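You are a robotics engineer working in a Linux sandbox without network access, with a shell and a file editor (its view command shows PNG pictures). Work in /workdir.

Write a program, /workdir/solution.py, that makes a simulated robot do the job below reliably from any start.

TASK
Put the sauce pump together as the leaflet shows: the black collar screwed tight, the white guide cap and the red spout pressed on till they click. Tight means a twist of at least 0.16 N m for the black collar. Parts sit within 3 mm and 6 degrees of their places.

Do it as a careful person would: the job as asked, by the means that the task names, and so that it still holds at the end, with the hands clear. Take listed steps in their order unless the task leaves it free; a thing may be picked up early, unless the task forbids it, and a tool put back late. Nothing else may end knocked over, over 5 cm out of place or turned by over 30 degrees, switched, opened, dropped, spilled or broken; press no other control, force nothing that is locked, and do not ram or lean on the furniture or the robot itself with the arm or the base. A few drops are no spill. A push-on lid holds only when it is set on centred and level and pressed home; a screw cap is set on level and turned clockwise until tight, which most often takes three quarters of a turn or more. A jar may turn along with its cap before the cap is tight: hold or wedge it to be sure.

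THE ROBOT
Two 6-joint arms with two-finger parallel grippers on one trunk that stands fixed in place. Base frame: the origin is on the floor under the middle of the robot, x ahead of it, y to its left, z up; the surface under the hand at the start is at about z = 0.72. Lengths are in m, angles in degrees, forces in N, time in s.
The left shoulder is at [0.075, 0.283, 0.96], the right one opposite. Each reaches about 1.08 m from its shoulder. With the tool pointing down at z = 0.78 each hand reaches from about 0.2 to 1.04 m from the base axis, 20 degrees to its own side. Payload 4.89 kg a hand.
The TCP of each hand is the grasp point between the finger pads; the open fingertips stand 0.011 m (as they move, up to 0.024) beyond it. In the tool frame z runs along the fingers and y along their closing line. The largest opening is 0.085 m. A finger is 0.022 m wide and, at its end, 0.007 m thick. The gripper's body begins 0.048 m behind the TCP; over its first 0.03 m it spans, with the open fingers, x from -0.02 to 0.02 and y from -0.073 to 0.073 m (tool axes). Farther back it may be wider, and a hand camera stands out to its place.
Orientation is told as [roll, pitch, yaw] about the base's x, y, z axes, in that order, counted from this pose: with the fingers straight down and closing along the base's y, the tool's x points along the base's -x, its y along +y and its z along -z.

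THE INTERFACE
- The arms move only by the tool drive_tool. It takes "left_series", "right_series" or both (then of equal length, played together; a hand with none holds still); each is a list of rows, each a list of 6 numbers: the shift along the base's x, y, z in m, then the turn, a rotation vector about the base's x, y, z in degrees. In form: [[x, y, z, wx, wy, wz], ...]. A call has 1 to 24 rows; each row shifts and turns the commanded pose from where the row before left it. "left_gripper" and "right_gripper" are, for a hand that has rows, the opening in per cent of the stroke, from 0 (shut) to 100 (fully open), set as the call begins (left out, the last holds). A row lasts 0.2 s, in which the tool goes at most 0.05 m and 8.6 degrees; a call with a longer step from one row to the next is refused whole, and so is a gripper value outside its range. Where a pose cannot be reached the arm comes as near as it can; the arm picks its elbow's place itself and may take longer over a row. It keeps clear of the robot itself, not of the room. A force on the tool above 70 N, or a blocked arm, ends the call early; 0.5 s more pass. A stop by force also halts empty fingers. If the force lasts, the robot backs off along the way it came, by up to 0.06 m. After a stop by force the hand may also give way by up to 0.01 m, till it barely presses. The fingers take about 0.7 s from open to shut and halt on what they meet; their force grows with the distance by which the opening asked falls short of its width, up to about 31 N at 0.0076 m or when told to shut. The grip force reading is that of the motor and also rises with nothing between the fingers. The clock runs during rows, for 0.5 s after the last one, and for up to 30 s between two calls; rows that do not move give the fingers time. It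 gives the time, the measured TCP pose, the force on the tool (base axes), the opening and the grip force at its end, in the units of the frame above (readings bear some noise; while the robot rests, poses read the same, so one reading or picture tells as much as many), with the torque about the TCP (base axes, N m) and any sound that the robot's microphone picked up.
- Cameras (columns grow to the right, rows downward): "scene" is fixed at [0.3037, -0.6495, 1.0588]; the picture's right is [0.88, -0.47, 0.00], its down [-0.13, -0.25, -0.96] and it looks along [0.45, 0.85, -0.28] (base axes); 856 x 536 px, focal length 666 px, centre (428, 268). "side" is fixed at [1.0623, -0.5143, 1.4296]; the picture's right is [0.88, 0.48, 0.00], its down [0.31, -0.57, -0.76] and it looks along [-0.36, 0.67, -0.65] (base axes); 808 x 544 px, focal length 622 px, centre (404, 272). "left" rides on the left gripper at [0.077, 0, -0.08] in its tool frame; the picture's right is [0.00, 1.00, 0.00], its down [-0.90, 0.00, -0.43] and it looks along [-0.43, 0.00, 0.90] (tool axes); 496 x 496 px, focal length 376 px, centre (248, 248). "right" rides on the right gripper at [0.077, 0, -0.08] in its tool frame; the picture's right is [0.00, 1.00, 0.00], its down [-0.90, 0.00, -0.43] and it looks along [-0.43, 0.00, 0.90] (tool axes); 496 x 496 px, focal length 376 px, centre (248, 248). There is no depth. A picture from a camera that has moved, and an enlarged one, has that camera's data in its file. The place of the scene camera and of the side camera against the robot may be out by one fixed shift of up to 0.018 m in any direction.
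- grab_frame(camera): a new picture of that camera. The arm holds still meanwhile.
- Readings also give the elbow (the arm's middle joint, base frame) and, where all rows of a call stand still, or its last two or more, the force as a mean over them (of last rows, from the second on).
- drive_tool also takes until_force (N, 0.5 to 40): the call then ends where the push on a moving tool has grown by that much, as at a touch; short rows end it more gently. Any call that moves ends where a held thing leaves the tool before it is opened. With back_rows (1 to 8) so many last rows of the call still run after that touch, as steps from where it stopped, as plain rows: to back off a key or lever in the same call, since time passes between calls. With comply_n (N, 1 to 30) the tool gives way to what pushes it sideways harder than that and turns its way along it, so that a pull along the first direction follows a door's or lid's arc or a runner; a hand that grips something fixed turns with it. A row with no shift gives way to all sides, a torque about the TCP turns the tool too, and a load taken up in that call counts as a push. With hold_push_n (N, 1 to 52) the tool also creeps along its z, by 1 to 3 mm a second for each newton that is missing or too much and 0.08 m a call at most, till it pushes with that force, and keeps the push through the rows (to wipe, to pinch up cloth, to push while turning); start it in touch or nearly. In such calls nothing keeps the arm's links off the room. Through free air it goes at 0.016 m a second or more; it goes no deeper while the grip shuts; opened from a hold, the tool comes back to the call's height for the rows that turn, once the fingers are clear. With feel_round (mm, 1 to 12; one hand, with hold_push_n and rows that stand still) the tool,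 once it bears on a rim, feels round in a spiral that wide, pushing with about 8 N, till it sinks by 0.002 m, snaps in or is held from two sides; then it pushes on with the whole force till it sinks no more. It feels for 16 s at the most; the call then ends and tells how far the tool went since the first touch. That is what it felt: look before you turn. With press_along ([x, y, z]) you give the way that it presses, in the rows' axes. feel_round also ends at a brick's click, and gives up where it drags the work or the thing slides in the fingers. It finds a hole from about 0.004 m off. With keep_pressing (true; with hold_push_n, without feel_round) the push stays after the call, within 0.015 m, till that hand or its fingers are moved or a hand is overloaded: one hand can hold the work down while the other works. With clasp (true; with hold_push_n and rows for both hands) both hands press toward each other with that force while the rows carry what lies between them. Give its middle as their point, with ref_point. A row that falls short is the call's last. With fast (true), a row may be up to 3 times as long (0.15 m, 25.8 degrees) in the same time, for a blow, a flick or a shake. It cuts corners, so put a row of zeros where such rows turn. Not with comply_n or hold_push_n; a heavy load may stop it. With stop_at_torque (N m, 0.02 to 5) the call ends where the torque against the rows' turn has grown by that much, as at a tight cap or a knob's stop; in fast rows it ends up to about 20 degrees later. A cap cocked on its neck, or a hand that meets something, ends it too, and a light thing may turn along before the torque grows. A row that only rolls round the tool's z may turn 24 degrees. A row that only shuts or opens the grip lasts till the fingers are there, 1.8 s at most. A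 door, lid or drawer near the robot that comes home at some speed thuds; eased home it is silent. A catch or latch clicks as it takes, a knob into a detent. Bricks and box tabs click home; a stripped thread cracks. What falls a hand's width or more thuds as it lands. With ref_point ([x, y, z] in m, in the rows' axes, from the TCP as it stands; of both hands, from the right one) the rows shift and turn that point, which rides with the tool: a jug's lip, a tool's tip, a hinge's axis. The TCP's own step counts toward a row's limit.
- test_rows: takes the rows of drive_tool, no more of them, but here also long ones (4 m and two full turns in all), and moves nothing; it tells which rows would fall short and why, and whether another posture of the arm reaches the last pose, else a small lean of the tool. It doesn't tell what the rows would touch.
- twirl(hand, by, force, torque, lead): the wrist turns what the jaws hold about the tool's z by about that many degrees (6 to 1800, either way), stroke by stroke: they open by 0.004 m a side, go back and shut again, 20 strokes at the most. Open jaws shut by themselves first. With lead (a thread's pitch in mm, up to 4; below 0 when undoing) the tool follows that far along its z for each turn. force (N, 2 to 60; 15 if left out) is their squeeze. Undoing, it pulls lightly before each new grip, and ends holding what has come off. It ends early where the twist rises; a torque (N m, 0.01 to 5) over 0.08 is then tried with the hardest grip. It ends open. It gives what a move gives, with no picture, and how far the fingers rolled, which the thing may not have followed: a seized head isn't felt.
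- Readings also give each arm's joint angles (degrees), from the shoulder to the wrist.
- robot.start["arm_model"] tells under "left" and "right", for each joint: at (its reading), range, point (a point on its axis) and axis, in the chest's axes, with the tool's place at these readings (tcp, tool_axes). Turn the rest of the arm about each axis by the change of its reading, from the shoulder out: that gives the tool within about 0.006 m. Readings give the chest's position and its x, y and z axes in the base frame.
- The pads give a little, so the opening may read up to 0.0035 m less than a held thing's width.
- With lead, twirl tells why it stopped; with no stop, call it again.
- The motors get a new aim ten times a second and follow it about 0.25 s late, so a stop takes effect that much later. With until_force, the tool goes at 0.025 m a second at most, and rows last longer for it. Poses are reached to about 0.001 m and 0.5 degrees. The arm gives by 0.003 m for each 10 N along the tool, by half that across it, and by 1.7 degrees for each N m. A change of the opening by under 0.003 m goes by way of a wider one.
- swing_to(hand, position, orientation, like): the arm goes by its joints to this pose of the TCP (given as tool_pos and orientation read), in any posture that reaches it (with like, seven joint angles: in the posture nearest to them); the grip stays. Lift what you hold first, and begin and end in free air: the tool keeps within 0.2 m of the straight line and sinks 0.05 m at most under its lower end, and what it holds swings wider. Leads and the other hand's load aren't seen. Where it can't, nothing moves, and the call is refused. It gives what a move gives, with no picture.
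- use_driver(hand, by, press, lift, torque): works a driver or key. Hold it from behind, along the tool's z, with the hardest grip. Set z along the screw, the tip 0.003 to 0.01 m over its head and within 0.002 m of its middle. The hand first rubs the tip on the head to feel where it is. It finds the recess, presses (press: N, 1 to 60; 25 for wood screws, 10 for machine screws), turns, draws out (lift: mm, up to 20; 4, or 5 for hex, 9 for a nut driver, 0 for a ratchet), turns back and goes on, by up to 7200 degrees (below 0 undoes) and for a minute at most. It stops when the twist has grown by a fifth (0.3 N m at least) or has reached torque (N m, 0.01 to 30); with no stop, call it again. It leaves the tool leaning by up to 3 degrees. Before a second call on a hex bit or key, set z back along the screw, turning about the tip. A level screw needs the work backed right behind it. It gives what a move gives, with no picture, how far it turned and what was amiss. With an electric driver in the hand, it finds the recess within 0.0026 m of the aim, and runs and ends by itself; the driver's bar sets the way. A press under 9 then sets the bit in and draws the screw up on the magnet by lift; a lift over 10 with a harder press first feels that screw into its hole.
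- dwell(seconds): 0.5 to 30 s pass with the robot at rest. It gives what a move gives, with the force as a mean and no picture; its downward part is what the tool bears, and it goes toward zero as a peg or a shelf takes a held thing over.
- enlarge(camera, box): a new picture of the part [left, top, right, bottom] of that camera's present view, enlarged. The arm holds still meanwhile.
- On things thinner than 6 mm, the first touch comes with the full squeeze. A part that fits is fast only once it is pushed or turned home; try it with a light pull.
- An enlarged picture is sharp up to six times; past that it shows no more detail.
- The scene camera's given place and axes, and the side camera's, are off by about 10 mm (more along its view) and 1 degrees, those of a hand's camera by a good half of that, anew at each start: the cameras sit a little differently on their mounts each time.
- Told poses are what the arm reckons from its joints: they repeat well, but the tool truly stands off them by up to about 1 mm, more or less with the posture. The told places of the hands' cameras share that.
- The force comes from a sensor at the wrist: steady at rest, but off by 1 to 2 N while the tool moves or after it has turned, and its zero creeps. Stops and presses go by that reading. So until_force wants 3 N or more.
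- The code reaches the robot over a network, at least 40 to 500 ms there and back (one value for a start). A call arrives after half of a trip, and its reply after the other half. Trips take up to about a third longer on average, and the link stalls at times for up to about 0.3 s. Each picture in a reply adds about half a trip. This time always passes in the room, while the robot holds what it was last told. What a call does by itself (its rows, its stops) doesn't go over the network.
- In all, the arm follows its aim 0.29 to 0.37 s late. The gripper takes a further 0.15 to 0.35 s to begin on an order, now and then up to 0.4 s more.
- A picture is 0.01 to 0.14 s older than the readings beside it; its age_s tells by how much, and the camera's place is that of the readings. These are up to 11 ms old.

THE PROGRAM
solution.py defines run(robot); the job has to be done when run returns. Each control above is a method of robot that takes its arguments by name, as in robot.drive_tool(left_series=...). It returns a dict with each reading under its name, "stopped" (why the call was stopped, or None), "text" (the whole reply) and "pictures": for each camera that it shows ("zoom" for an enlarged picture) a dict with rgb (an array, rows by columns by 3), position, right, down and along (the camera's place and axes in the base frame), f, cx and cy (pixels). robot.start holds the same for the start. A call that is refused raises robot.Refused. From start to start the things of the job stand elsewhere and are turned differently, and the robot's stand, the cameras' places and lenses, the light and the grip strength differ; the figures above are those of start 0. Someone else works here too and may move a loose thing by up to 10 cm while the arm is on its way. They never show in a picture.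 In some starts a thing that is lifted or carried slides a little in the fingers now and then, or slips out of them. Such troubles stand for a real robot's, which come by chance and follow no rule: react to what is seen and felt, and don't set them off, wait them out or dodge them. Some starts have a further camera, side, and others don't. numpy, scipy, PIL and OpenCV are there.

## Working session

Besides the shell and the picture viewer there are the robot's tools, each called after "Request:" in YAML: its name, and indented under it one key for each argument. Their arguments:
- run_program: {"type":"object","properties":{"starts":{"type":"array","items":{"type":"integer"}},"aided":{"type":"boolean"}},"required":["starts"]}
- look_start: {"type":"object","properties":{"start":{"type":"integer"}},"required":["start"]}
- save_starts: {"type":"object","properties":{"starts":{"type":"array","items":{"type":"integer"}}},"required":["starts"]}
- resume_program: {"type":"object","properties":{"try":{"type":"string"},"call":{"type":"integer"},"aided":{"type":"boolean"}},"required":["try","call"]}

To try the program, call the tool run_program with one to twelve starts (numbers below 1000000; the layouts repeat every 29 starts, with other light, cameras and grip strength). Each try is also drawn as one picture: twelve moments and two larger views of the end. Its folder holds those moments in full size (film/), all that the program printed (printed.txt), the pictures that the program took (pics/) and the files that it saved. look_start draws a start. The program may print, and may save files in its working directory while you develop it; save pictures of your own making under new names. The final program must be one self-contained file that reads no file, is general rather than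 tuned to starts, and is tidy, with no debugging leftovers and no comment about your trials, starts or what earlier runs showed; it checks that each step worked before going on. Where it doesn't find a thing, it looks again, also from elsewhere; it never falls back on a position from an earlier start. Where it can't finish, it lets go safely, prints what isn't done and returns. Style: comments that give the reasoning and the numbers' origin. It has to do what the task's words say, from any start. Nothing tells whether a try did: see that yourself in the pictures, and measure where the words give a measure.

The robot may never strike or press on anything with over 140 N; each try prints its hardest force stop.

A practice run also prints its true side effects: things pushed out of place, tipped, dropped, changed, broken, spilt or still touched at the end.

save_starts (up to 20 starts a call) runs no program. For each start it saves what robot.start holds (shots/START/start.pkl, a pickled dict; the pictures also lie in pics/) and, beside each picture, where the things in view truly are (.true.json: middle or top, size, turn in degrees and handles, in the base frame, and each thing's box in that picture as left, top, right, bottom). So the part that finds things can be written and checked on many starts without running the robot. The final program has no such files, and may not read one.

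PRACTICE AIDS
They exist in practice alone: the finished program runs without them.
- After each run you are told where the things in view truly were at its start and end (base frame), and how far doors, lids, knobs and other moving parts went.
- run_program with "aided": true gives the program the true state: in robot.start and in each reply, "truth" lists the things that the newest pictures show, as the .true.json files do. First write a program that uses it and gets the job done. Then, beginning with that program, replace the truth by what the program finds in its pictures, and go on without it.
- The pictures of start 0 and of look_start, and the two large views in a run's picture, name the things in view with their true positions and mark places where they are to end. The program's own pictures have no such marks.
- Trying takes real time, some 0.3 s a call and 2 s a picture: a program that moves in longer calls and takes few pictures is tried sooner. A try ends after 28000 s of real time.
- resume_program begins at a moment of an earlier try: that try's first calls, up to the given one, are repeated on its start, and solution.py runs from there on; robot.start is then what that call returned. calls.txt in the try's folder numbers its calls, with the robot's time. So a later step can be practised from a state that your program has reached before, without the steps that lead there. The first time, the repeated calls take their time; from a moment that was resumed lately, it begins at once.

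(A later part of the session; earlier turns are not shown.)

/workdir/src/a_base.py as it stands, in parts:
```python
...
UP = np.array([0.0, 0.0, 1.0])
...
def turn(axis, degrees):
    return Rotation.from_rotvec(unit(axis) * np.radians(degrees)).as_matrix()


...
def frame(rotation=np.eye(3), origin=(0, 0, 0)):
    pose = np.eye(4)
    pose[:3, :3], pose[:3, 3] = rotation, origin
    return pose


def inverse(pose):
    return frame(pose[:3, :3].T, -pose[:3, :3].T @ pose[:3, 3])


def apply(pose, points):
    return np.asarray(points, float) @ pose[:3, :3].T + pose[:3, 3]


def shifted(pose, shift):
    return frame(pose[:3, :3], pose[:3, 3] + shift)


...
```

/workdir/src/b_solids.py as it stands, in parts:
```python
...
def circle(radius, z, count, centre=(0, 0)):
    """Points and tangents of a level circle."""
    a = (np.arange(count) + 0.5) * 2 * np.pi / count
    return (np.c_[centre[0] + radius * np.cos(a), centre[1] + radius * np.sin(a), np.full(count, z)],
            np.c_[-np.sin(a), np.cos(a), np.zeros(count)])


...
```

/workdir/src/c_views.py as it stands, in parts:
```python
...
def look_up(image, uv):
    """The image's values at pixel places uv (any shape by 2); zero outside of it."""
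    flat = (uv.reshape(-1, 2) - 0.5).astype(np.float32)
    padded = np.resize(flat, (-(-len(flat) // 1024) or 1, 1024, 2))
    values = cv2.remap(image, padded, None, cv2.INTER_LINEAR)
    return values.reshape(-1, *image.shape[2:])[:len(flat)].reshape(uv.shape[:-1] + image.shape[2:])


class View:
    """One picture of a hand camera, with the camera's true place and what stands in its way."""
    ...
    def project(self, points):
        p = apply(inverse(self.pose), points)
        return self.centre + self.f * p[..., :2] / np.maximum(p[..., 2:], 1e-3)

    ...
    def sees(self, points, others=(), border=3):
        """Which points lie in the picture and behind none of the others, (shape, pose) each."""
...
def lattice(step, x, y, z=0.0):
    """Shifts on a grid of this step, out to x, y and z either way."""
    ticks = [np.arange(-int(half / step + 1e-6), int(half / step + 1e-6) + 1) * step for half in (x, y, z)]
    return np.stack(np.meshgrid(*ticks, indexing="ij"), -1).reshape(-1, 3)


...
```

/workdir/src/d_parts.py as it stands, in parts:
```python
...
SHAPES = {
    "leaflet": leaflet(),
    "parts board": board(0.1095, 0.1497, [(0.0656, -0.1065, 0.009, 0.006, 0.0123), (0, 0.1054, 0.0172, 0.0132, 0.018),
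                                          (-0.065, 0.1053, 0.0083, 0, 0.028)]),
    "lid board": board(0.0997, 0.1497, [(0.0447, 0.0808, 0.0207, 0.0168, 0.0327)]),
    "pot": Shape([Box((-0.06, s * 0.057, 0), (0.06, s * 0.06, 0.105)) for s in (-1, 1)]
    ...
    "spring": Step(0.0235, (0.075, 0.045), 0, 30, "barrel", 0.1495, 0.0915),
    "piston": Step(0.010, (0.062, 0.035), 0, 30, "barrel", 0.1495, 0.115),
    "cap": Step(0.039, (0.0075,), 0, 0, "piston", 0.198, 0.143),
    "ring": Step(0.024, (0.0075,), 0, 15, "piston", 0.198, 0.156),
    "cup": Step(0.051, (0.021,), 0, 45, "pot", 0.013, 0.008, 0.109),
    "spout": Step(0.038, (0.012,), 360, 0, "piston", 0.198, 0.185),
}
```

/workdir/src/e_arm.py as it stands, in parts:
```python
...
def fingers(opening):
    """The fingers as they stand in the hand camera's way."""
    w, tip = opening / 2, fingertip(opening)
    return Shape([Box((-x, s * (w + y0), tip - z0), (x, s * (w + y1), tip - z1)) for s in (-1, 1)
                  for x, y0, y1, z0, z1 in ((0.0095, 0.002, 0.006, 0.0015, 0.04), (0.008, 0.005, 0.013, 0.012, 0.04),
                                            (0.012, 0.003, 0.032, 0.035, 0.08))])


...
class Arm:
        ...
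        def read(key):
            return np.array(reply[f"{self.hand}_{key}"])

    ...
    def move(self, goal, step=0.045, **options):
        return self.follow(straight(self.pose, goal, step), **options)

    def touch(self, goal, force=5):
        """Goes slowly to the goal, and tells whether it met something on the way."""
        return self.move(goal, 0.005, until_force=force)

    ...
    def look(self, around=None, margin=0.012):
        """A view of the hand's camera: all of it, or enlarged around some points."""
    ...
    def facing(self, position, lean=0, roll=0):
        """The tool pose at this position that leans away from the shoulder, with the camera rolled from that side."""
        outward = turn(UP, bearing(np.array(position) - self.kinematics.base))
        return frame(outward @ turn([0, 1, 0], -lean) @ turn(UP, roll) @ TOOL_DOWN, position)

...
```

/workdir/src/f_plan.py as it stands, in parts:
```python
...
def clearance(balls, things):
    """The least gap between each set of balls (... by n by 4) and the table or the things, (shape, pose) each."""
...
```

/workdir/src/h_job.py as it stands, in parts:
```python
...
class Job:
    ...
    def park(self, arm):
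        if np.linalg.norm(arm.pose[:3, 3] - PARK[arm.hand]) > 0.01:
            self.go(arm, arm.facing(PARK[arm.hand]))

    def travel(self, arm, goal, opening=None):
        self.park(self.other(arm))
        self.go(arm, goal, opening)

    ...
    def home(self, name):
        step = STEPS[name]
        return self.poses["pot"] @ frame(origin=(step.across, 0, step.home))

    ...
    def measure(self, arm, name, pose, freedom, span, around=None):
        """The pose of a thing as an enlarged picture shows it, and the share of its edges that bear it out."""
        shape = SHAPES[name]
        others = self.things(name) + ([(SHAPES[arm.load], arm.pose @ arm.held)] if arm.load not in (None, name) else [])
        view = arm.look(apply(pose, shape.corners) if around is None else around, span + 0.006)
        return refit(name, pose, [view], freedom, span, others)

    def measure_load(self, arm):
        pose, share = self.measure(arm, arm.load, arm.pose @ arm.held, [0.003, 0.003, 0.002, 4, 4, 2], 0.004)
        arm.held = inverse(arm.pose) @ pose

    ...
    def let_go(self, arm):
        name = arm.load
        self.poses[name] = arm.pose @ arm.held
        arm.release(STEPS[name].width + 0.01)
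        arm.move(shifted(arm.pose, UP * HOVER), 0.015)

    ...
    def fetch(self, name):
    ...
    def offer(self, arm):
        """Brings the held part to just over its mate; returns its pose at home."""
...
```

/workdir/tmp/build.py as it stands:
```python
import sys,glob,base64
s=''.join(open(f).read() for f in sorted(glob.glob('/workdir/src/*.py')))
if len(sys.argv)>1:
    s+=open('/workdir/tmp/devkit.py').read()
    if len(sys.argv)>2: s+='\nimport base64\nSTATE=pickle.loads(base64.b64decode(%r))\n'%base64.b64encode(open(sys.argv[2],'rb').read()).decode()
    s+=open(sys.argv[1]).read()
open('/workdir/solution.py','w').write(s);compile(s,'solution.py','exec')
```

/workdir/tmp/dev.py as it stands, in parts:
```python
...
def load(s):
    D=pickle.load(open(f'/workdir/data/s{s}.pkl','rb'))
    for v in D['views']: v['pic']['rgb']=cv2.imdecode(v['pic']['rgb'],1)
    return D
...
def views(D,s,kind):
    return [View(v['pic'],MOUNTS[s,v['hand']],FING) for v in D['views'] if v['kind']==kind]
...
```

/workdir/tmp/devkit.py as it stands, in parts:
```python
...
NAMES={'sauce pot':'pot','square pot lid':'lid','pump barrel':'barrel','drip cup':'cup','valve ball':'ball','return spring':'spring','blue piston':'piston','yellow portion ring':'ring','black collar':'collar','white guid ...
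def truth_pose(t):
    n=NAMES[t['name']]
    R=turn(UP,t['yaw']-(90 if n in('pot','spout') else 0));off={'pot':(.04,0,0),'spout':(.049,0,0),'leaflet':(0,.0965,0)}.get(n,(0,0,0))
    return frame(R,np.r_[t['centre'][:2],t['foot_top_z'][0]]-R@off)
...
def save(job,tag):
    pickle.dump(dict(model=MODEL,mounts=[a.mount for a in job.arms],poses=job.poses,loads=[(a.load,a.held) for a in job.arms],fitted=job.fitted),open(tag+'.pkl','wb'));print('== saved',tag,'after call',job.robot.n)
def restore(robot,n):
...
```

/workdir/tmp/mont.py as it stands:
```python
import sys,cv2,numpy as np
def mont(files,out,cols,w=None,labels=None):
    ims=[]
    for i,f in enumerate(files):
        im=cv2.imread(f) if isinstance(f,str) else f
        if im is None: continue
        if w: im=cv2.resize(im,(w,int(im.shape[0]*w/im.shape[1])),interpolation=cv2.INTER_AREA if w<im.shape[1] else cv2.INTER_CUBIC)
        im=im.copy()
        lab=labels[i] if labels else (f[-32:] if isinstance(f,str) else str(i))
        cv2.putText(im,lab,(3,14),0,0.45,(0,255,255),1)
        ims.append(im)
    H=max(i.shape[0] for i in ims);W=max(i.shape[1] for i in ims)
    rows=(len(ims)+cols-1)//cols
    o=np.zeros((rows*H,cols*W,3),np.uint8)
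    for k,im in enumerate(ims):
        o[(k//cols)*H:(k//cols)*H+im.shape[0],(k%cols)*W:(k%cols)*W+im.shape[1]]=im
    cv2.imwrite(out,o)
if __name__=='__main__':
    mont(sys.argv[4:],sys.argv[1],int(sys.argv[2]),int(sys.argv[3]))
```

View /workdir/tmp/m1.png

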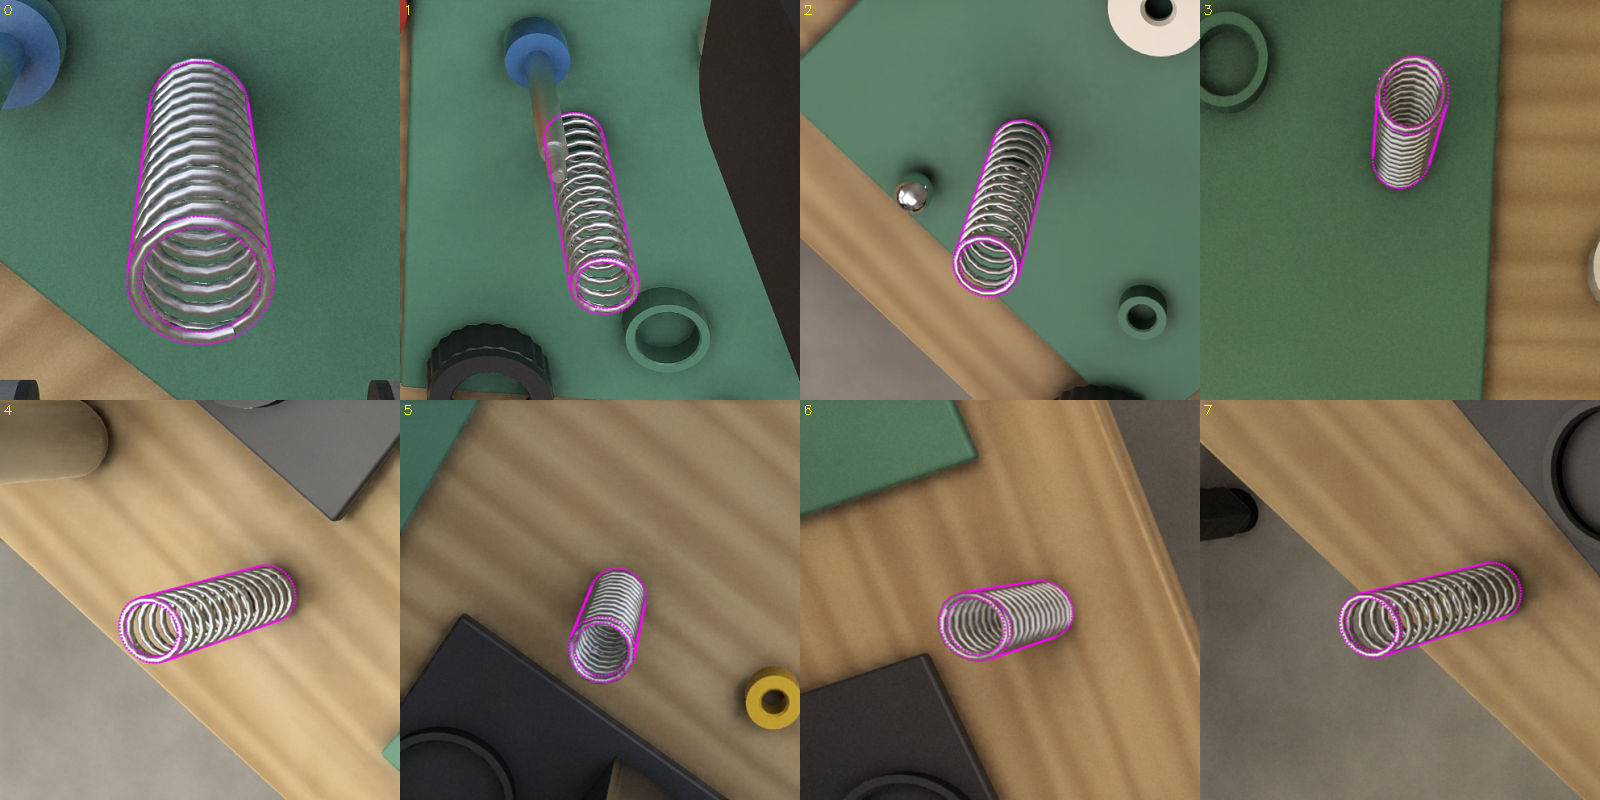

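```bash
cd /workdir; cat > tmp/exp3.py <<'E'
def seat(job,arm,pose,force=5,extra=.004):
    name=arm.load
    hit=arm.touch(shifted(pose,-UP*extra)@inverse(arm.held),force)
    print(name,'hit',hit,'z',round((arm.pose@arm.held)[2,3]-job.poses['pot'][2,3],4))
def bore(job):
    arm=job.arms[0]
    eye=job.home('barrel')[:3,3]+UP*.126;t=arm.facing(eye+UP*.04);t=shifted(t,(eye-apply(t,arm.mount[:3,3]))*[1,1,0]);job.travel(arm,t);cv2.imwrite('bore%d.jpg'%job.robot.n,arm.look(eye[None]-UP*.01,.02).rgb[...,::-1])
def run(robot):
    robot,job=restore(robot,102);job.poses['ball']=shifted(job.home('barrel'),UP*.006)
    for name in('spring','piston'):
        arm=job.fetch(name)
        pose=job.offer(arm)
        if name=='spring': seat(job,arm,pose,extra=0)
        else:
            seat(job,arm,pose,3,extra=-.01)
            for i in range(5): arm.move(shifted(arm.pose,-UP*.004));r=robot.dwell(seconds=.5);print(round((arm.pose@arm.held)[2,3]-.72,4),r['left_mean force'])
            arm.move(shifted(arm.pose,UP*.012))
        job.let_go(arm)
        if name=='spring': job.poses[name]=shifted(job.home('barrel'),UP*.006);bore(job)
        else: job.poses[name]=job.measure(arm,name,job.home(name),[.001,.001,.005,3,3,1],.002)[0]
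        save(job,name)
    arm=job.fetch('cap');pose=job.offer(arm);save(job,'cap')
    pose[:2,3]=job.poses['barrel'][:2,3]
    seat(job,arm,pose,4,extra=-.015);seat(job,arm,pose,5,extra=.006);robot.grab_frame(camera='left');save(job,'cap2')
    robot.verbose=True
    for f in (10,10,10,10):
        seat(job,arm,pose,f,extra=.012)
        if arm.reply.get('heard'): break
    robot.grab_frame(camera='left');job.measure_load(arm)
    job.let_go(arm);robot.verbose=False
    job.poses['cap']=job.measure(arm,'cap',job.poses['cap'],[.001,.001,.003,1,1,1],.002)[0]
    job.poses['piston']=job.measure(arm,'piston',job.poses['piston'],[.001,.001,.005,3,3,1],.002)[0];save(job,'cap3')
E
python3 tmp/build.py tmp/exp3.py runs/011_start0/a.pkl
```

```text
(no output)
```

Request:
resume_program:
  try: "011_start0"
  call: 102
  aided: true

```text
start 0: the program ran to its end; ended at 366 s after 79 calls; force stops 0; side effects: none; picture: runs/013_start0/film.png
truly, at the start (base frame, m): sauce pot middle [0.823, 0.162, 0.772], turned 72.0 degrees; square pot lid middle [0.715, 0.45, 0.742], turned 178.0 degrees; pump barrel middle [0.666, 0.342, 0.791], turned -65.0 degrees; drip cup middle [0.943, 0.337, 0.735], turned -97.0 degrees; valve ball middle [0.9, -0.055, 0.736], turned 73.0 degrees; return spring middle [0.766, -0.128, 0.77], turned -16.0 degrees; blue piston middle [0.724, -0.146, 0.769], turned -87.0 degrees; yellow portion ring middle [0.962, -0.039, 0.727], turned 85.0 degrees; black collar middle [0.888, -0.157, 0.737], turned 59.0 degrees; white guide cap middle [0.718, -0.063, 0.734], turned 100.0 degrees; red spout middle [0.667, -0.247, 0.733], turned -50.0 degrees; pump parts board middle [0.75, -0.085, 0.734], turned -90.0 degrees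; pot lid board middle [0.75, 0.395, 0.736], turned -90.0 degrees; sauce board middle [0.755, -0.19, 0.614], turned -90.0 degrees
truly, at the end (base frame, m): sauce pot middle [0.823, 0.162, 0.772], turned 72.0 degrees; square pot lid middle [0.785, 0.174, 0.831], turned 163.0 degrees; pump barrel middle [0.785, 0.175, 0.807], turned -78.0 degrees; drip cup middle [0.943, 0.337, 0.735], turned -97.0 degrees; return spring middle [0.785, 0.174, 0.794], turned 24.0 degrees; blue piston middle [0.784, 0.175, 0.878], turned -79.0 degrees; yellow portion ring middle [0.962, -0.039, 0.727], turned 85.0 degrees; black collar middle [0.785, 0.174, 0.844], turned 30.0 degrees; white guide cap middle [0.785, 0.175, 0.869], turned 132.0 degrees; red spout middle [0.667, -0.247, 0.733], turned -50.0 degrees; pot lid board middle [0.75, 0.395, 0.736], turned -90.0 degrees; pump parts board middle [0.75, -0.085, 0.734], turned -90.0 degrees; leaflet middle [1.12, 0.223, 0.853], turned -94.0 degrees
fit 1 spring share 0.63 moved [ 0.96 -0.59  0.21  0.06 -0.47 -0.  ] at [ 767.  -128.6  728.2]
fit 2 barrel share 0.66 moved [-0.4   0.79  0.24  0.01  0.01 -0.  ] at [784.9 174.2 743.5]
fit 3 spring share 0.57 moved [-0.83 -0.49 -0.25  0.18  0.29  0.  ] at [784.9 173.2 924. ]
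spring hit False z 0.0926
== saved spring after call 124
fit 4 piston share 0.75 moved [ 0.02 -0.08 -0.22 -0.01  0.04  0.  ] at [ 724.  -146.1  727.8]
fit 5 barrel share 0.69 moved [-0.14  0.01  0.09  0.    0.01 -0.  ] at [784.7 174.2 743.6]
fit 6 piston share 0.74 moved [-0.03 -0.31 -0.26  0.06 -0.1  -0.  ] at [786.2 174.2 924.7]
piston hit False z 0.1249
0.1216 [0.4, 0.19, 0.02]
0.117 [0.45, 0.16, 0.41]
0.1166 [-0.15, 0.34, 5.58]
0.1165 [-0.37, -0.26, 12.45]
0.1165 [-1.42, 0.03, 19.79]
fit 7 piston share 0.79 moved [-1.29  0.99  2.01 -0.04 -0.01  0.  ] at [784.1 174.5 837. ]
== saved piston after call 155
fit 8 cap share 0.89 moved [ 0.1  -0.52 -0.64  0.07  0.05  0.  ] at [718.1 -63.5 727.4]
fit 9 piston share 0.81 moved [-0.11  0.2   0.45  0.15  0.14 -0.  ] at [784.  174.7 837.4]
fit 10 cap share 0.67 moved [ 0.01 -0.51 -0.04  0.06 -0.11 -0.  ] at [785.5 173.3 973.1]
== saved cap after call 171
cap hit False z 0.1582
  #173 t360 drive_tool l [0.7853, 0.1742, 0.8876] F [0.6, -0.5, 0.8] T [0.04, 0.08, 0.0] o 0.0388 {'stopped': 'hand): the force on the tool changed by as much as was asked'}
cap hit True z 0.1426
== saved cap2 after call 174
  #175 t362 drive_tool l [0.7855, 0.1738, 0.8864] F [-0.3, -0.8, -0.3] T [-0.08, -0.1, -0.01] o 0.0388 {'stopped': 'hand): the force on the tool changed by as much as was asked', 'heard': 'snap'}
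cap hit True z 0.1414
fit 11 cap share 0.72 moved [ 0.27  0.12 -0.08 -0.19 -0.04  0.  ] at [785.1 173.9 861.4]
  #178 t364 drive_tool l [0.7856, 0.174, 0.8868] F [-0.08, -0.02, -0.28] T [-0.03, 0.0, -0.02] o 0.0491 {}
  #179 t366 drive_tool l [0.7852, 0.1742, 0.9469] F [-0.2, 0.2, -0.7] T [-0.01, -0.02, -0.02] o 0.0491 {}
fit 12 cap share 0.92 moved [-0.38 -0.09  0.09  0.14 -0.   -0.  ] at [784.7 173.8 861.4]
fit 13 piston share 0.74 moved [ 0.03 -0.07 -0.91  0.08  0.06 -0.  ] at [784.  174.6 836.5]
== saved cap3 after call 181
```

```bash
cd /workdir; cut -c1-250 runs/013_start0/printed.txt
```

```text
fit 1 spring share 0.63 moved [ 0.96 -0.59  0.21  0.06 -0.47 -0.  ] at [ 767.  -128.6  728.2]
fit 2 barrel share 0.66 moved [-0.4   0.79  0.24  0.01  0.01 -0.  ] at [784.9 174.2 743.5]
fit 3 spring share 0.57 moved [-0.83 -0.49 -0.25  0.18  0.29  0.  ] at [784.9 173.2 924. ]
spring hit False z 0.0926
== saved spring after call 124
fit 4 piston share 0.75 moved [ 0.02 -0.08 -0.22 -0.01  0.04  0.  ] at [ 724.  -146.1  727.8]
fit 5 barrel share 0.69 moved [-0.14  0.01  0.09  0.    0.01 -0.  ] at [784.7 174.2 743.6]
fit 6 piston share 0.74 moved [-0.03 -0.31 -0.26  0.06 -0.1  -0.  ] at [786.2 174.2 924.7]
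piston hit False z 0.1249
0.1216 [0.4, 0.19, 0.02]
0.117 [0.45, 0.16, 0.41]
0.1166 [-0.15, 0.34, 5.58]
0.1165 [-0.37, -0.26, 12.45]
0.1165 [-1.42, 0.03, 19.79]
fit 7 piston share 0.79 moved [-1.29  0.99  2.01 -0.04 -0.01  0.  ] at [784.1 174.5 837. ]
== saved piston after call 155
fit 8 cap share 0.89 moved [ 0.1  -0.52 -0.64  0.07  0.05  0.  ] at [718.1 -63.5 727.4]
fit 9 piston share 0.81 moved [-0.11  0.2   0.45  0.15  0.14 -0.  ] at [784.  174.7 837.4]
fit 10 cap share 0.67 moved [ 0.01 -0.51 -0.04  0.06 -0.11 -0.  ] at [785.5 173.3 973.1]
== saved cap after call 171
cap hit False z 0.1582
  #173 t360 drive_tool l [0.7853, 0.1742, 0.8876] F [0.6, -0.5, 0.8] T [0.04, 0.08, 0.0] o 0.0388 {'stopped': 'hand): the force on the tool changed by as much as was asked'}
cap hit True z 0.1426
== saved cap2 after call 174
  #175 t362 drive_tool l [0.7855, 0.1738, 0.8864] F [-0.3, -0.8, -0.3] T [-0.08, -0.1, -0.01] o 0.0388 {'stopped': 'hand): the force on the tool changed by as much as was asked', 'heard': 'snap'}
cap hit True z 0.1414
fit 11 cap share 0.72 moved [ 0.27  0.12 -0.08 -0.19 -0.04  0.  ] at [785.1 173.9 861.4]
  #178 t364 drive_tool l [0.7856, 0.174, 0.8868] F [-0.08, -0.02, -0.28] T [-0.03, 0.0, -0.02] o 0.0491 {}
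  #179 t366 drive_tool l [0.7852, 0.1742, 0.9469] F [-0.2, 0.2, -0.7] T [-0.01, -0.02, -0.02] o 0.0491 {}
fit 12 cap share 0.92 moved [-0.38 -0.09  0.09  0.14 -0.   -0.  ] at [784.7 173.8 861.4]
fit 13 piston share 0.74 moved [ 0.03 -0.07 -0.91  0.08  0.06 -0.  ] at [784.  174.6 836.5]
== saved cap3 after call 181
```

```bash
cd /workdir
sed -i 's/"barrel", 0.1495, 0.115),\n    "cap"/X/; s/"piston": Step(0.010, (0.062, 0.035), 0, 30, "barrel", 0.1495, 0.115)/"piston": Step(0.010, (0.062, 0.035), 0, 30, "barrel", 0.1495, 0.1167)/; s/"piston", 0.198, 0.143)/"piston", 0.2, 0.1416)/; s/"piston", 0.198, 0.156)/"piston", 0.2, 0.1546)/; s/"piston", 0.198, 0.185)/"piston", 0.2, 0.187)/' src/d_parts.py
cat > tmp/exp3.py <<'E'
def seat(job,arm,pose,force=5,extra=.004):
    name=arm.load
    hit=arm.touch(shifted(pose,-UP*extra)@inverse(arm.held),force)
    print(name,'hit',hit,'z',round((arm.pose@arm.held)[2,3]-job.poses['pot'][2,3],4))
def run(robot):
    robot,job=restore(robot,181)
    for name in ('ring','cup'):
        arm=job.fetch(name);pose=job.offer(arm);seat(job,arm,pose);job.let_go(arm)
        job.poses[name]=job.measure(arm,name,job.poses[name],[.001,.001,.003,1,1,1],.002)[0];save(job,name)
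    arm=job.fetch('spout');pose=job.offer(arm);save(job,'spout')
    robot.verbose=True
    seat(job,arm,pose,4,extra=.01)
    for f in (6,9,12,16,22,30):
        seat(job,arm,pose,f,extra=.02)
        if arm.reply.get('heard'): break
    seat(job,arm,pose,25,extra=.02);robot.dwell(seconds=.5)
    print('pull',arm.touch(shifted(arm.pose,UP*.006),4));robot.dwell(seconds=.5)
    job.measure_load(arm)
    job.let_go(arm);robot.verbose=False
    job.poses['spout']=job.measure(arm,'spout',job.poses['spout'],[.001,.001,.003,1,1,1],.002)[0];save(job,'end');job.park(arm)
E
python3 tmp/build.py tmp/exp3.py runs/013_start0/cap3.pkl
```

```text
(no output)
```

Request:
resume_program:
  try: "013_start0"
  call: 181
  aided: true

```text
start 0: the program ran to its end; ended at 487 s after 73 calls; force stops 0; side effects: none; picture: runs/014_start0/film.png
truly, at the start (base frame, m): sauce pot middle [0.823, 0.162, 0.772], turned 72.0 degrees; square pot lid middle [0.715, 0.45, 0.742], turned 178.0 degrees; pump barrel middle [0.666, 0.342, 0.791], turned -65.0 degrees; drip cup middle [0.943, 0.337, 0.735], turned -97.0 degrees; valve ball middle [0.9, -0.055, 0.736], turned 73.0 degrees; return spring middle [0.766, -0.128, 0.77], turned -16.0 degrees; blue piston middle [0.724, -0.146, 0.769], turned -87.0 degrees; yellow portion ring middle [0.962, -0.039, 0.727], turned 85.0 degrees; black collar middle [0.888, -0.157, 0.737], turned 59.0 degrees; white guide cap middle [0.718, -0.063, 0.734], turned 100.0 degrees; red spout middle [0.667, -0.247, 0.733], turned -50.0 degrees; pump parts board middle [0.75, -0.085, 0.734], turned -90.0 degrees; pot lid board middle [0.75, 0.395, 0.736], turned -90.0 degrees; sauce board middle [0.755, -0.19, 0.614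], turned -90.0 degrees
truly, at the end (base frame, m): sauce pot middle [0.823, 0.162, 0.772], turned 72.0 degrees; square pot lid middle [0.785, 0.174, 0.831], turned 163.0 degrees; pump barrel middle [0.785, 0.175, 0.807], turned -78.0 degrees; drip cup middle [0.889, 0.14, 0.745], turned -93.0 degrees; return spring middle [0.785, 0.174, 0.794], turned 24.0 degrees; blue piston middle [0.784, 0.175, 0.878], turned -79.0 degrees; yellow portion ring middle [0.785, 0.175, 0.882], turned 102.0 degrees; black collar middle [0.785, 0.174, 0.844], turned 30.0 degrees; white guide cap middle [0.785, 0.175, 0.869], turned 132.0 degrees; red spout middle [0.831, 0.16, 0.921], turned 72.0 degrees
 spout share 0.82 moved [-0.03 -0.79 -0.38 -0.25  0.12 -0.46] at [ 704.5 -216.3  719.6]
fit 10 piston share 0.78 moved [-0.69 -0.32 -0.15  0.06  0.1  -0.  ] at [783.8 174.4 837.4]
fit 11 spout share 0.81 moved [-0.38 -0.64 -0.22 -0.25  0.5   0.08] at [784.4 173.6 975.2]
== saved spout after call 237
  #238 t464 drive_tool l [0.7844, 0.1747, 0.9325] F [-0.1, 0.2, -0.1] T [-0.05, -0.01, 0.01] o 0.0381 {'stopped': 'hand): the force on the tool changed by as much as was asked', 'heard': 'snap'}
spout hit True z 0.1875
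  #239 t465 drive_tool l [0.7845, 0.1747, 0.932] F [-0.8, 0.1, 0.2] T [-0.02, -0.11, 0.0] o 0.0381 {'stopped': 'hand): the force on the tool changed by as much as was asked'}
spout hit True z 0.187
  #240 t466 drive_tool l [0.7847, 0.1747, 0.932] F [0.3, 0.6, 1.4] T [-0.04, 0.0, 0.02] o 0.0381 {'stopped': 'hand): the force on the tool changed by as much as was asked'}
spout hit True z 0.187
  #241 t467 drive_tool l [0.7846, 0.1748, 0.932] F [0.5, -0.4, 1.4] T [0.03, 0.01, -0.02] o 0.0381 {'stopped': 'hand): the force on the tool changed by as much as was asked'}
spout hit True z 0.187
  #242 t469 drive_tool l [0.7844, 0.1749, 0.9318] F [0.6, 0.4, 0.9] T [-0.07, 0.02, 0.0] o 0.0381 {'stopped': 'hand): the force on the tool changed by as much as was asked'}
spout hit True z 0.1868
  #243 t470 drive_tool l [0.7846, 0.175, 0.9303] F [-0.5, -0.1, -0.8] T [0.03, -0.07, 0.01] o 0.0381 {'stopped': 'hand): the force on the tool changed by as much as was asked'}
spout hit True z 0.1853
  #244 t472 drive_tool l [0.7856, 0.1749, 0.9263] F [-2.3, 0.6, 24.1] T [0.09, 0.11, 0.0] o 0.0381 {}
spout hit False z 0.1813
  #245 t473 drive_tool l [0.784, 0.175, 0.9094] F [1.0, -0.4, 20.8] T [0.04, -0.03, 0.03] o 0.0376 {}
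spout hit False z 0.1644
  #246 t474 dwell l [0.784, 0.1749, 0.9095] F [1.6, -0.41, 20.2] T [0.06, 0.03, 0.02] o 0.0376 {}
  #247 t475 drive_tool l [0.7843, 0.1751, 0.9095] F [0.8, -0.5, 9.6] T [-0.03, -0.13, 0.0] o 0.0376 {}
pull False
  #248 t476 dwell l [0.7843, 0.1751, 0.9095] F [0.72, -0.43, 9.48] T [-0.01, -0.15, 0.0] o 0.0376 {}
fit 12 spout share 0.30 moved [ 1.02  2.39 -0.44 -2.79  0.04  0.49] at [785.4 176.9 883.6]
  #250 t478 drive_tool l [0.7842, 0.1751, 0.9095] F [-0.07, 0.16, 0.08] T [-0.03, -0.03, -0.01] o 0.0485 {}
  #251 t480 drive_tool l [0.7827, 0.1753, 0.9648] F [0.1, 0.1, -0.9] T [-0.02, 0.01, -0.01] o 0.0485 {}
fit 13 spout share 0.30 moved [-0.1  -0.99  2.73  0.14 -0.43 -1.05] at [785.3 175.9 886.3]
== saved end after call 252
```

View /workdir/runs/014_start0/film.png

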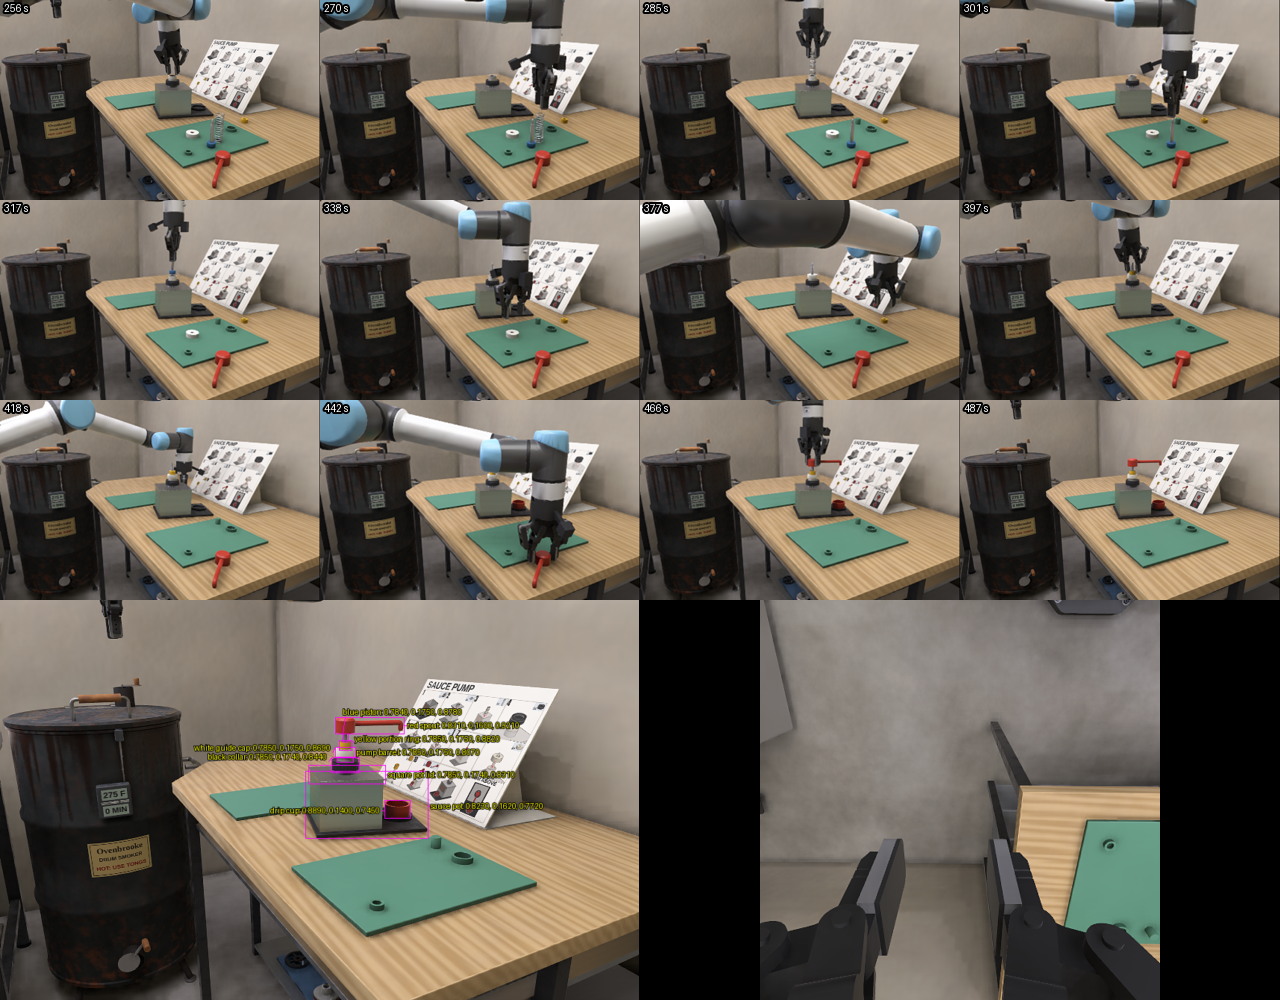

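```bash
cd /workdir; head -24 runs/014_start0/printed.txt | cut -c1-200
```

```text
fit 1 ring share 0.89 moved [ 0.17 -0.21  0.03  0.   -0.06 -0.  ] at [962.2 -39.2 720. ]
fit 2 piston share 0.76 moved [ 0.48  0.12  1.01 -0.41  0.15  0.  ] at [784.5 174.7 837.6]
fit 3 ring share 0.85 moved [-0.03  0.32  0.58 -0.06  0.03  0.  ] at [784.9 173.6 976.2]
  #197 t396 drive_tool r [0.7851, 0.1747, 0.9042] F [0.1, 0.5, 0.9] T [-0.07, 0.03, 0.0] o 0.0231 {'stopped': 'hand): the force on the tool changed by as much as was asked'}
ring hit True z 0.1557
fit 4 ring share 0.89 moved [-0.06 -0.22 -0.49 -0.15 -0.11 -0.  ] at [784.9 174.8 875.2]
== saved ring after call 200
fit 5 cup share 0.78 moved [-0.38 -0.09 -0.95  0.01  0.16  0.  ] at [942.6 336.9 719. ]
fit 6 pot share 0.78 moved [-0.35  0.28 -0.47  0.01  0.03 -0.06] at [784.9 173.8 719.5]
fit 7 cup share 0.86 moved [ 0.7   0.38 -1.09 -0.06  0.02  0.  ] at [889.4 140.2 787.5]
  #217 t429 drive_tool l [0.8889, 0.1401, 0.7589] F [0.1, -0.1, 1.3] T [0.0, -0.08, -0.03] o 0.0508 {'stopped': 'hand): the force on the tool changed by as much as was asked'}
cup hit True z 0.0099
fit 8 cup share 0.82 moved [-0.93 -0.53 -0.17  0.14  0.05 -0.  ] at [888.4 140.1 729.3]
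== saved cup after call 220
fit 9 spout share 0.82 moved [-0.03 -0.79 -0.38 -0.25  0.12 -0.46] at [ 704.5 -216.3  719.6]
fit 10 piston share 0.78 moved [-0.69 -0.32 -0.15  0.06  0.1  -0.  ] at [783.8 174.4 837.4]
fit 11 spout share 0.81 moved [-0.38 -0.64 -0.22 -0.25  0.5   0.08] at [784.4 173.6 975.2]
== saved spout after call 237
  #238 t464 drive_tool l [0.7844, 0.1747, 0.9325] F [-0.1, 0.2, -0.1] T [-0.05, -0.01, 0.01] o 0.0381 {'stopped': 'hand): the force on the tool changed by as much as was asked', 'heard': 'snap'}
spout hit True z 0.1875
  #239 t465 drive_tool l [0.7845, 0.1747, 0.932] F [-0.8, 0.1, 0.2] T [-0.02, -0.11, 0.0] o 0.0381 {'stopped': 'hand): the force on the tool changed by as much as was asked'}
spout hit True z 0.187
  #240 t466 drive_tool l [0.7847, 0.1747, 0.932] F [0.3, 0.6, 1.4] T [-0.04, 0.0, 0.02] o 0.0381 {'stopped': 'hand): the force on the tool changed by as much as was asked'}
spout hit True z 0.187
```

```bash
cd /workdir
sed -i 's/"piston", 0.2, 0.1416)/"piston", 0.2, 0.142)/; s/"piston", 0.2, 0.1546)/"piston", 0.2, 0.155)/; s/"piston", 0.2, 0.187)/"piston", 0.2, 0.1875)/; s/"pot", 0.013, 0.008, 0.109)/"pot", 0.013, 0.01, 0.109)/' src/d_parts.py
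cat > tmp/c1.py <<'E'
exec(open('tmp/dev.py').read())
def ringp(r,z): return circle(r,z,16)[0]
PT={'parts board':lattice(.02,.1,.14)+UP*.008,'lid board':lattice(.02,.09,.14)+UP*.008,'leaflet':apply(frame(turn([1,0,0],60)),lattice(.02,.19,.13)+[0,.15,0]),
'lid':ringp(.045,.0106),'barrel':np.outer(np.linspace(.02,.1,9),UP),'collar':ringp(.022,.018),'cap':ringp(.014,.013),'ring':ringp(.009,.013),'cup':ringp(.02,.02),'spout':ringp(.01,.025),'piston':ringp(.009,.012),'spring':np.outer(np.linspace(.01,.075,30),UP),'ball':ringp(.002,.013),'pot':lattice(.01,.025,.06)+[.115,0,.008]}
rows={}
for s in range(20):
    D=load(s);T={NAMES[n]:truth_pose(t) for n,t in D['truth'].items() if n in NAMES};tilt={NAMES[n]:t['tilt'] for n,t in D['truth'].items() if n in NAMES}
    for hand in('left','right'):
        V=[View(v['pic'],MOUNTS[s,hand],[(fingers(.085),np.eye(4))]) for v in D['views'] if v['kind']=='survey' and v['hand']==hand]
        out={}
        mid=(T['parts board'][:3,3]+T['lid board'][:3,3])/2
        wood=mid+lattice(.02,.15,.15);wood=wood[clearance(np.c_[wood+UP*.03,np.zeros(len(wood))][:,None],[(SHAPES[n],p) for n,p in T.items()])>.029]
        for n in list(PT)+['wood']:
            if tilt.get(n): continue
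            P=wood if n=='wood' else apply(T[n],PT[n]);C=[]
            for v in V:
                ok=v.sees(P,[(SHAPES[m],p) for m,p in T.items() if m!=n])
                if ok.any(): C.append(look_up(v.rgb,v.project(P[ok])))
            if C:
                L=np.log(np.vstack(C).astype(float)+8);out[n]=np.median(np.c_[L[:,0]-L[:,1],L[:,2]-L[:,1],L[:,1]],0)
        for n in out: rows.setdefault(n,[]).append(np.r_[out[n],out[n]-out['wood']])
for n,r in rows.items():
    r=np.array(r);print('%-12s'%n,'abs',r[:,:3].mean(0),r[:,:3].std(0),'rel wood',r[:,3:].mean(0),r[:,3:].std(0),r[:,3:].min(0),r[:,3:].max(0))
E
python3 tmp/c1.py
```

```text
parts board  abs [-0.33 -0.2   4.89] [0.04 0.04 0.14] rel wood [-0.51  0.12 -0.12] [0.02 0.01 0.06] [-0.54  0.1  -0.32] [-0.44  0.14 -0.02]
lid board    abs [-0.34 -0.19  4.89] [0.04 0.04 0.12] rel wood [-0.52  0.12 -0.12] [0.02 0.01 0.07] [-0.55  0.1  -0.35] [-0.49  0.15  0.1 ]
leaflet      abs [ 0.04 -0.07  5.25] [0.03 0.03 0.14] rel wood [-0.15  0.25  0.23] [0.01 0.02 0.09] [-0.18  0.21 -0.08] [-0.13  0.28  0.38]
lid          abs [ 0.02 -0.02  5.11] [0.03 0.04 0.12] rel wood [-0.16  0.3   0.09] [0.01 0.02 0.1 ] [-0.17  0.25 -0.1 ] [-0.14  0.32  0.33]
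barrel       abs [ 0.06 -0.13  4.98] [0.05 0.07 0.37] rel wood [-0.12  0.19 -0.05] [0.03 0.06 0.35] [-0.18  0.06 -1.65] [-0.01  0.27  0.25]
collar       abs [ 0.02 -0.01  4.32] [0.04 0.04 0.19] rel wood [-0.16  0.29 -0.73] [0.01 0.01 0.16] [-0.18  0.27 -1.04] [-0.13  0.33 -0.42]
cap          abs [ 0.02 -0.05  5.42] [0.03 0.05 0.12] rel wood [-0.16  0.26  0.41] [0.02 0.03 0.07] [-0.21  0.23  0.3 ] [-0.13  0.36  0.51]
ring         abs [ 0.19 -0.89  5.21] [0.05 0.17 0.15] rel wood [ 0.01 -0.57  0.2 ] [0.05 0.17 0.09] [-0.13 -0.84 -0.12] [ 0.06 -0.07  0.33]
cup          abs [ 1.1  -0.29  3.46] [0.12 0.09 0.15] rel wood [ 0.92  0.03 -1.57] [0.11 0.07 0.15] [ 0.7  -0.16 -1.85] [ 1.1   0.19 -1.29]
piston       abs [-0.31  0.26  4.59] [0.08 0.05 0.14] rel wood [-0.49  0.58 -0.42] [0.06 0.03 0.09] [-0.59  0.49 -0.6 ] [-0.35  0.64 -0.26]
spring       abs [ 0.03 -0.05  4.84] [0.05 0.05 0.2 ] rel wood [-0.16  0.27 -0.17] [0.03 0.03 0.22] [-0.22  0.19 -0.77] [-0.08  0.32  0.2 ]
ball         abs [ 0.03 -0.05  5.12] [0.03 0.04 0.22] rel wood [-0.15  0.26  0.1 ] [0.02 0.04 0.2 ] [-0.19  0.19 -0.22] [-0.11  0.36  0.42]
pot          abs [ 0.02 -0.    4.16] [0.04 0.04 0.2 ] rel wood [-0.16  0.31 -0.85] [0.01 0.02 0.16] [-0.17  0.27 -1.17] [-0.15  0.35 -0.43]
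wood         abs [ 0.18 -0.31  5.01] [0.04 0.05 0.12] rel wood [0. 0. 0.] [0. 0. 0.] [0. 0. 0.] [0. 0. 0.]
spout        abs [ 0.88 -0.16  4.33] [0.09 0.06 0.19] rel wood [ 0.7   0.15 -0.69] [0.09 0.04 0.13] [ 0.55  0.08 -1.  ] [ 0.86  0.21 -0.45]
```

```bash
cd /workdir; cat > tmp/c2.py <<'E'
exec(open('tmp/dev.py').read())
def shades(view):
    logs=np.log(cv2.GaussianBlur(view.rgb.astype(np.float32),(0,0),.8)+8)
    return np.dstack([logs[...,0]-logs[...,1],logs[...,2]-logs[...,1],logs[...,1]])
def colours(sh,green):
    a,b,L=np.moveaxis(sh-green+[-.35,-.16,0],-1,0)
    ramp=lambda x,lo,hi:np.clip((x-lo)/(hi-lo),0,1)
    grey=ramp(np.hypot(a-.01,b+.02),.2,.1)
    return dict(red=ramp(a,.35,.55),yellow=ramp(-b,.45,.6)*ramp(a,.5,.4),blue=ramp(b-a,.35,.5),green=ramp(np.hypot(a+.35,b+.16),.22,.12),wood=ramp(np.hypot(a-.16,b+.3),.17,.1),dark=grey*ramp(L,-.15,-.45),pale=grey*ramp(L,-.45,-.15))
COL=dict(red=(0,0,255),yellow=(0,255,255),blue=(255,80,0),green=(0,160,0),wood=(40,100,150),dark=(160,0,160),pale=(255,255,255))
ims=[]
for s,ks in ((1,(2,3,6)),(13,(3,5,8)),(14,(1,3,7)),(7,(2,4,9))):
    D=load(s);V=views(D,s,'survey');S=[shades(v) for v in V]
    for k in ks:
        px=np.vstack([x.reshape(-1,3) for x in S[k%2::2]]);g=np.median(px[(px[:,0]<-.2)&(px[:,1]<0)],0)
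        c=colours(S[k],g);ims.append(V[k].rgb[...,::-1]);ims.append(np.clip(sum(c[n][...,None]*COL[n] for n in c),0,255).astype(np.uint8))
mont(ims,'tmp/m1.png',6,300)
E
python3 tmp/c2.py
```

```text
(no output)
```

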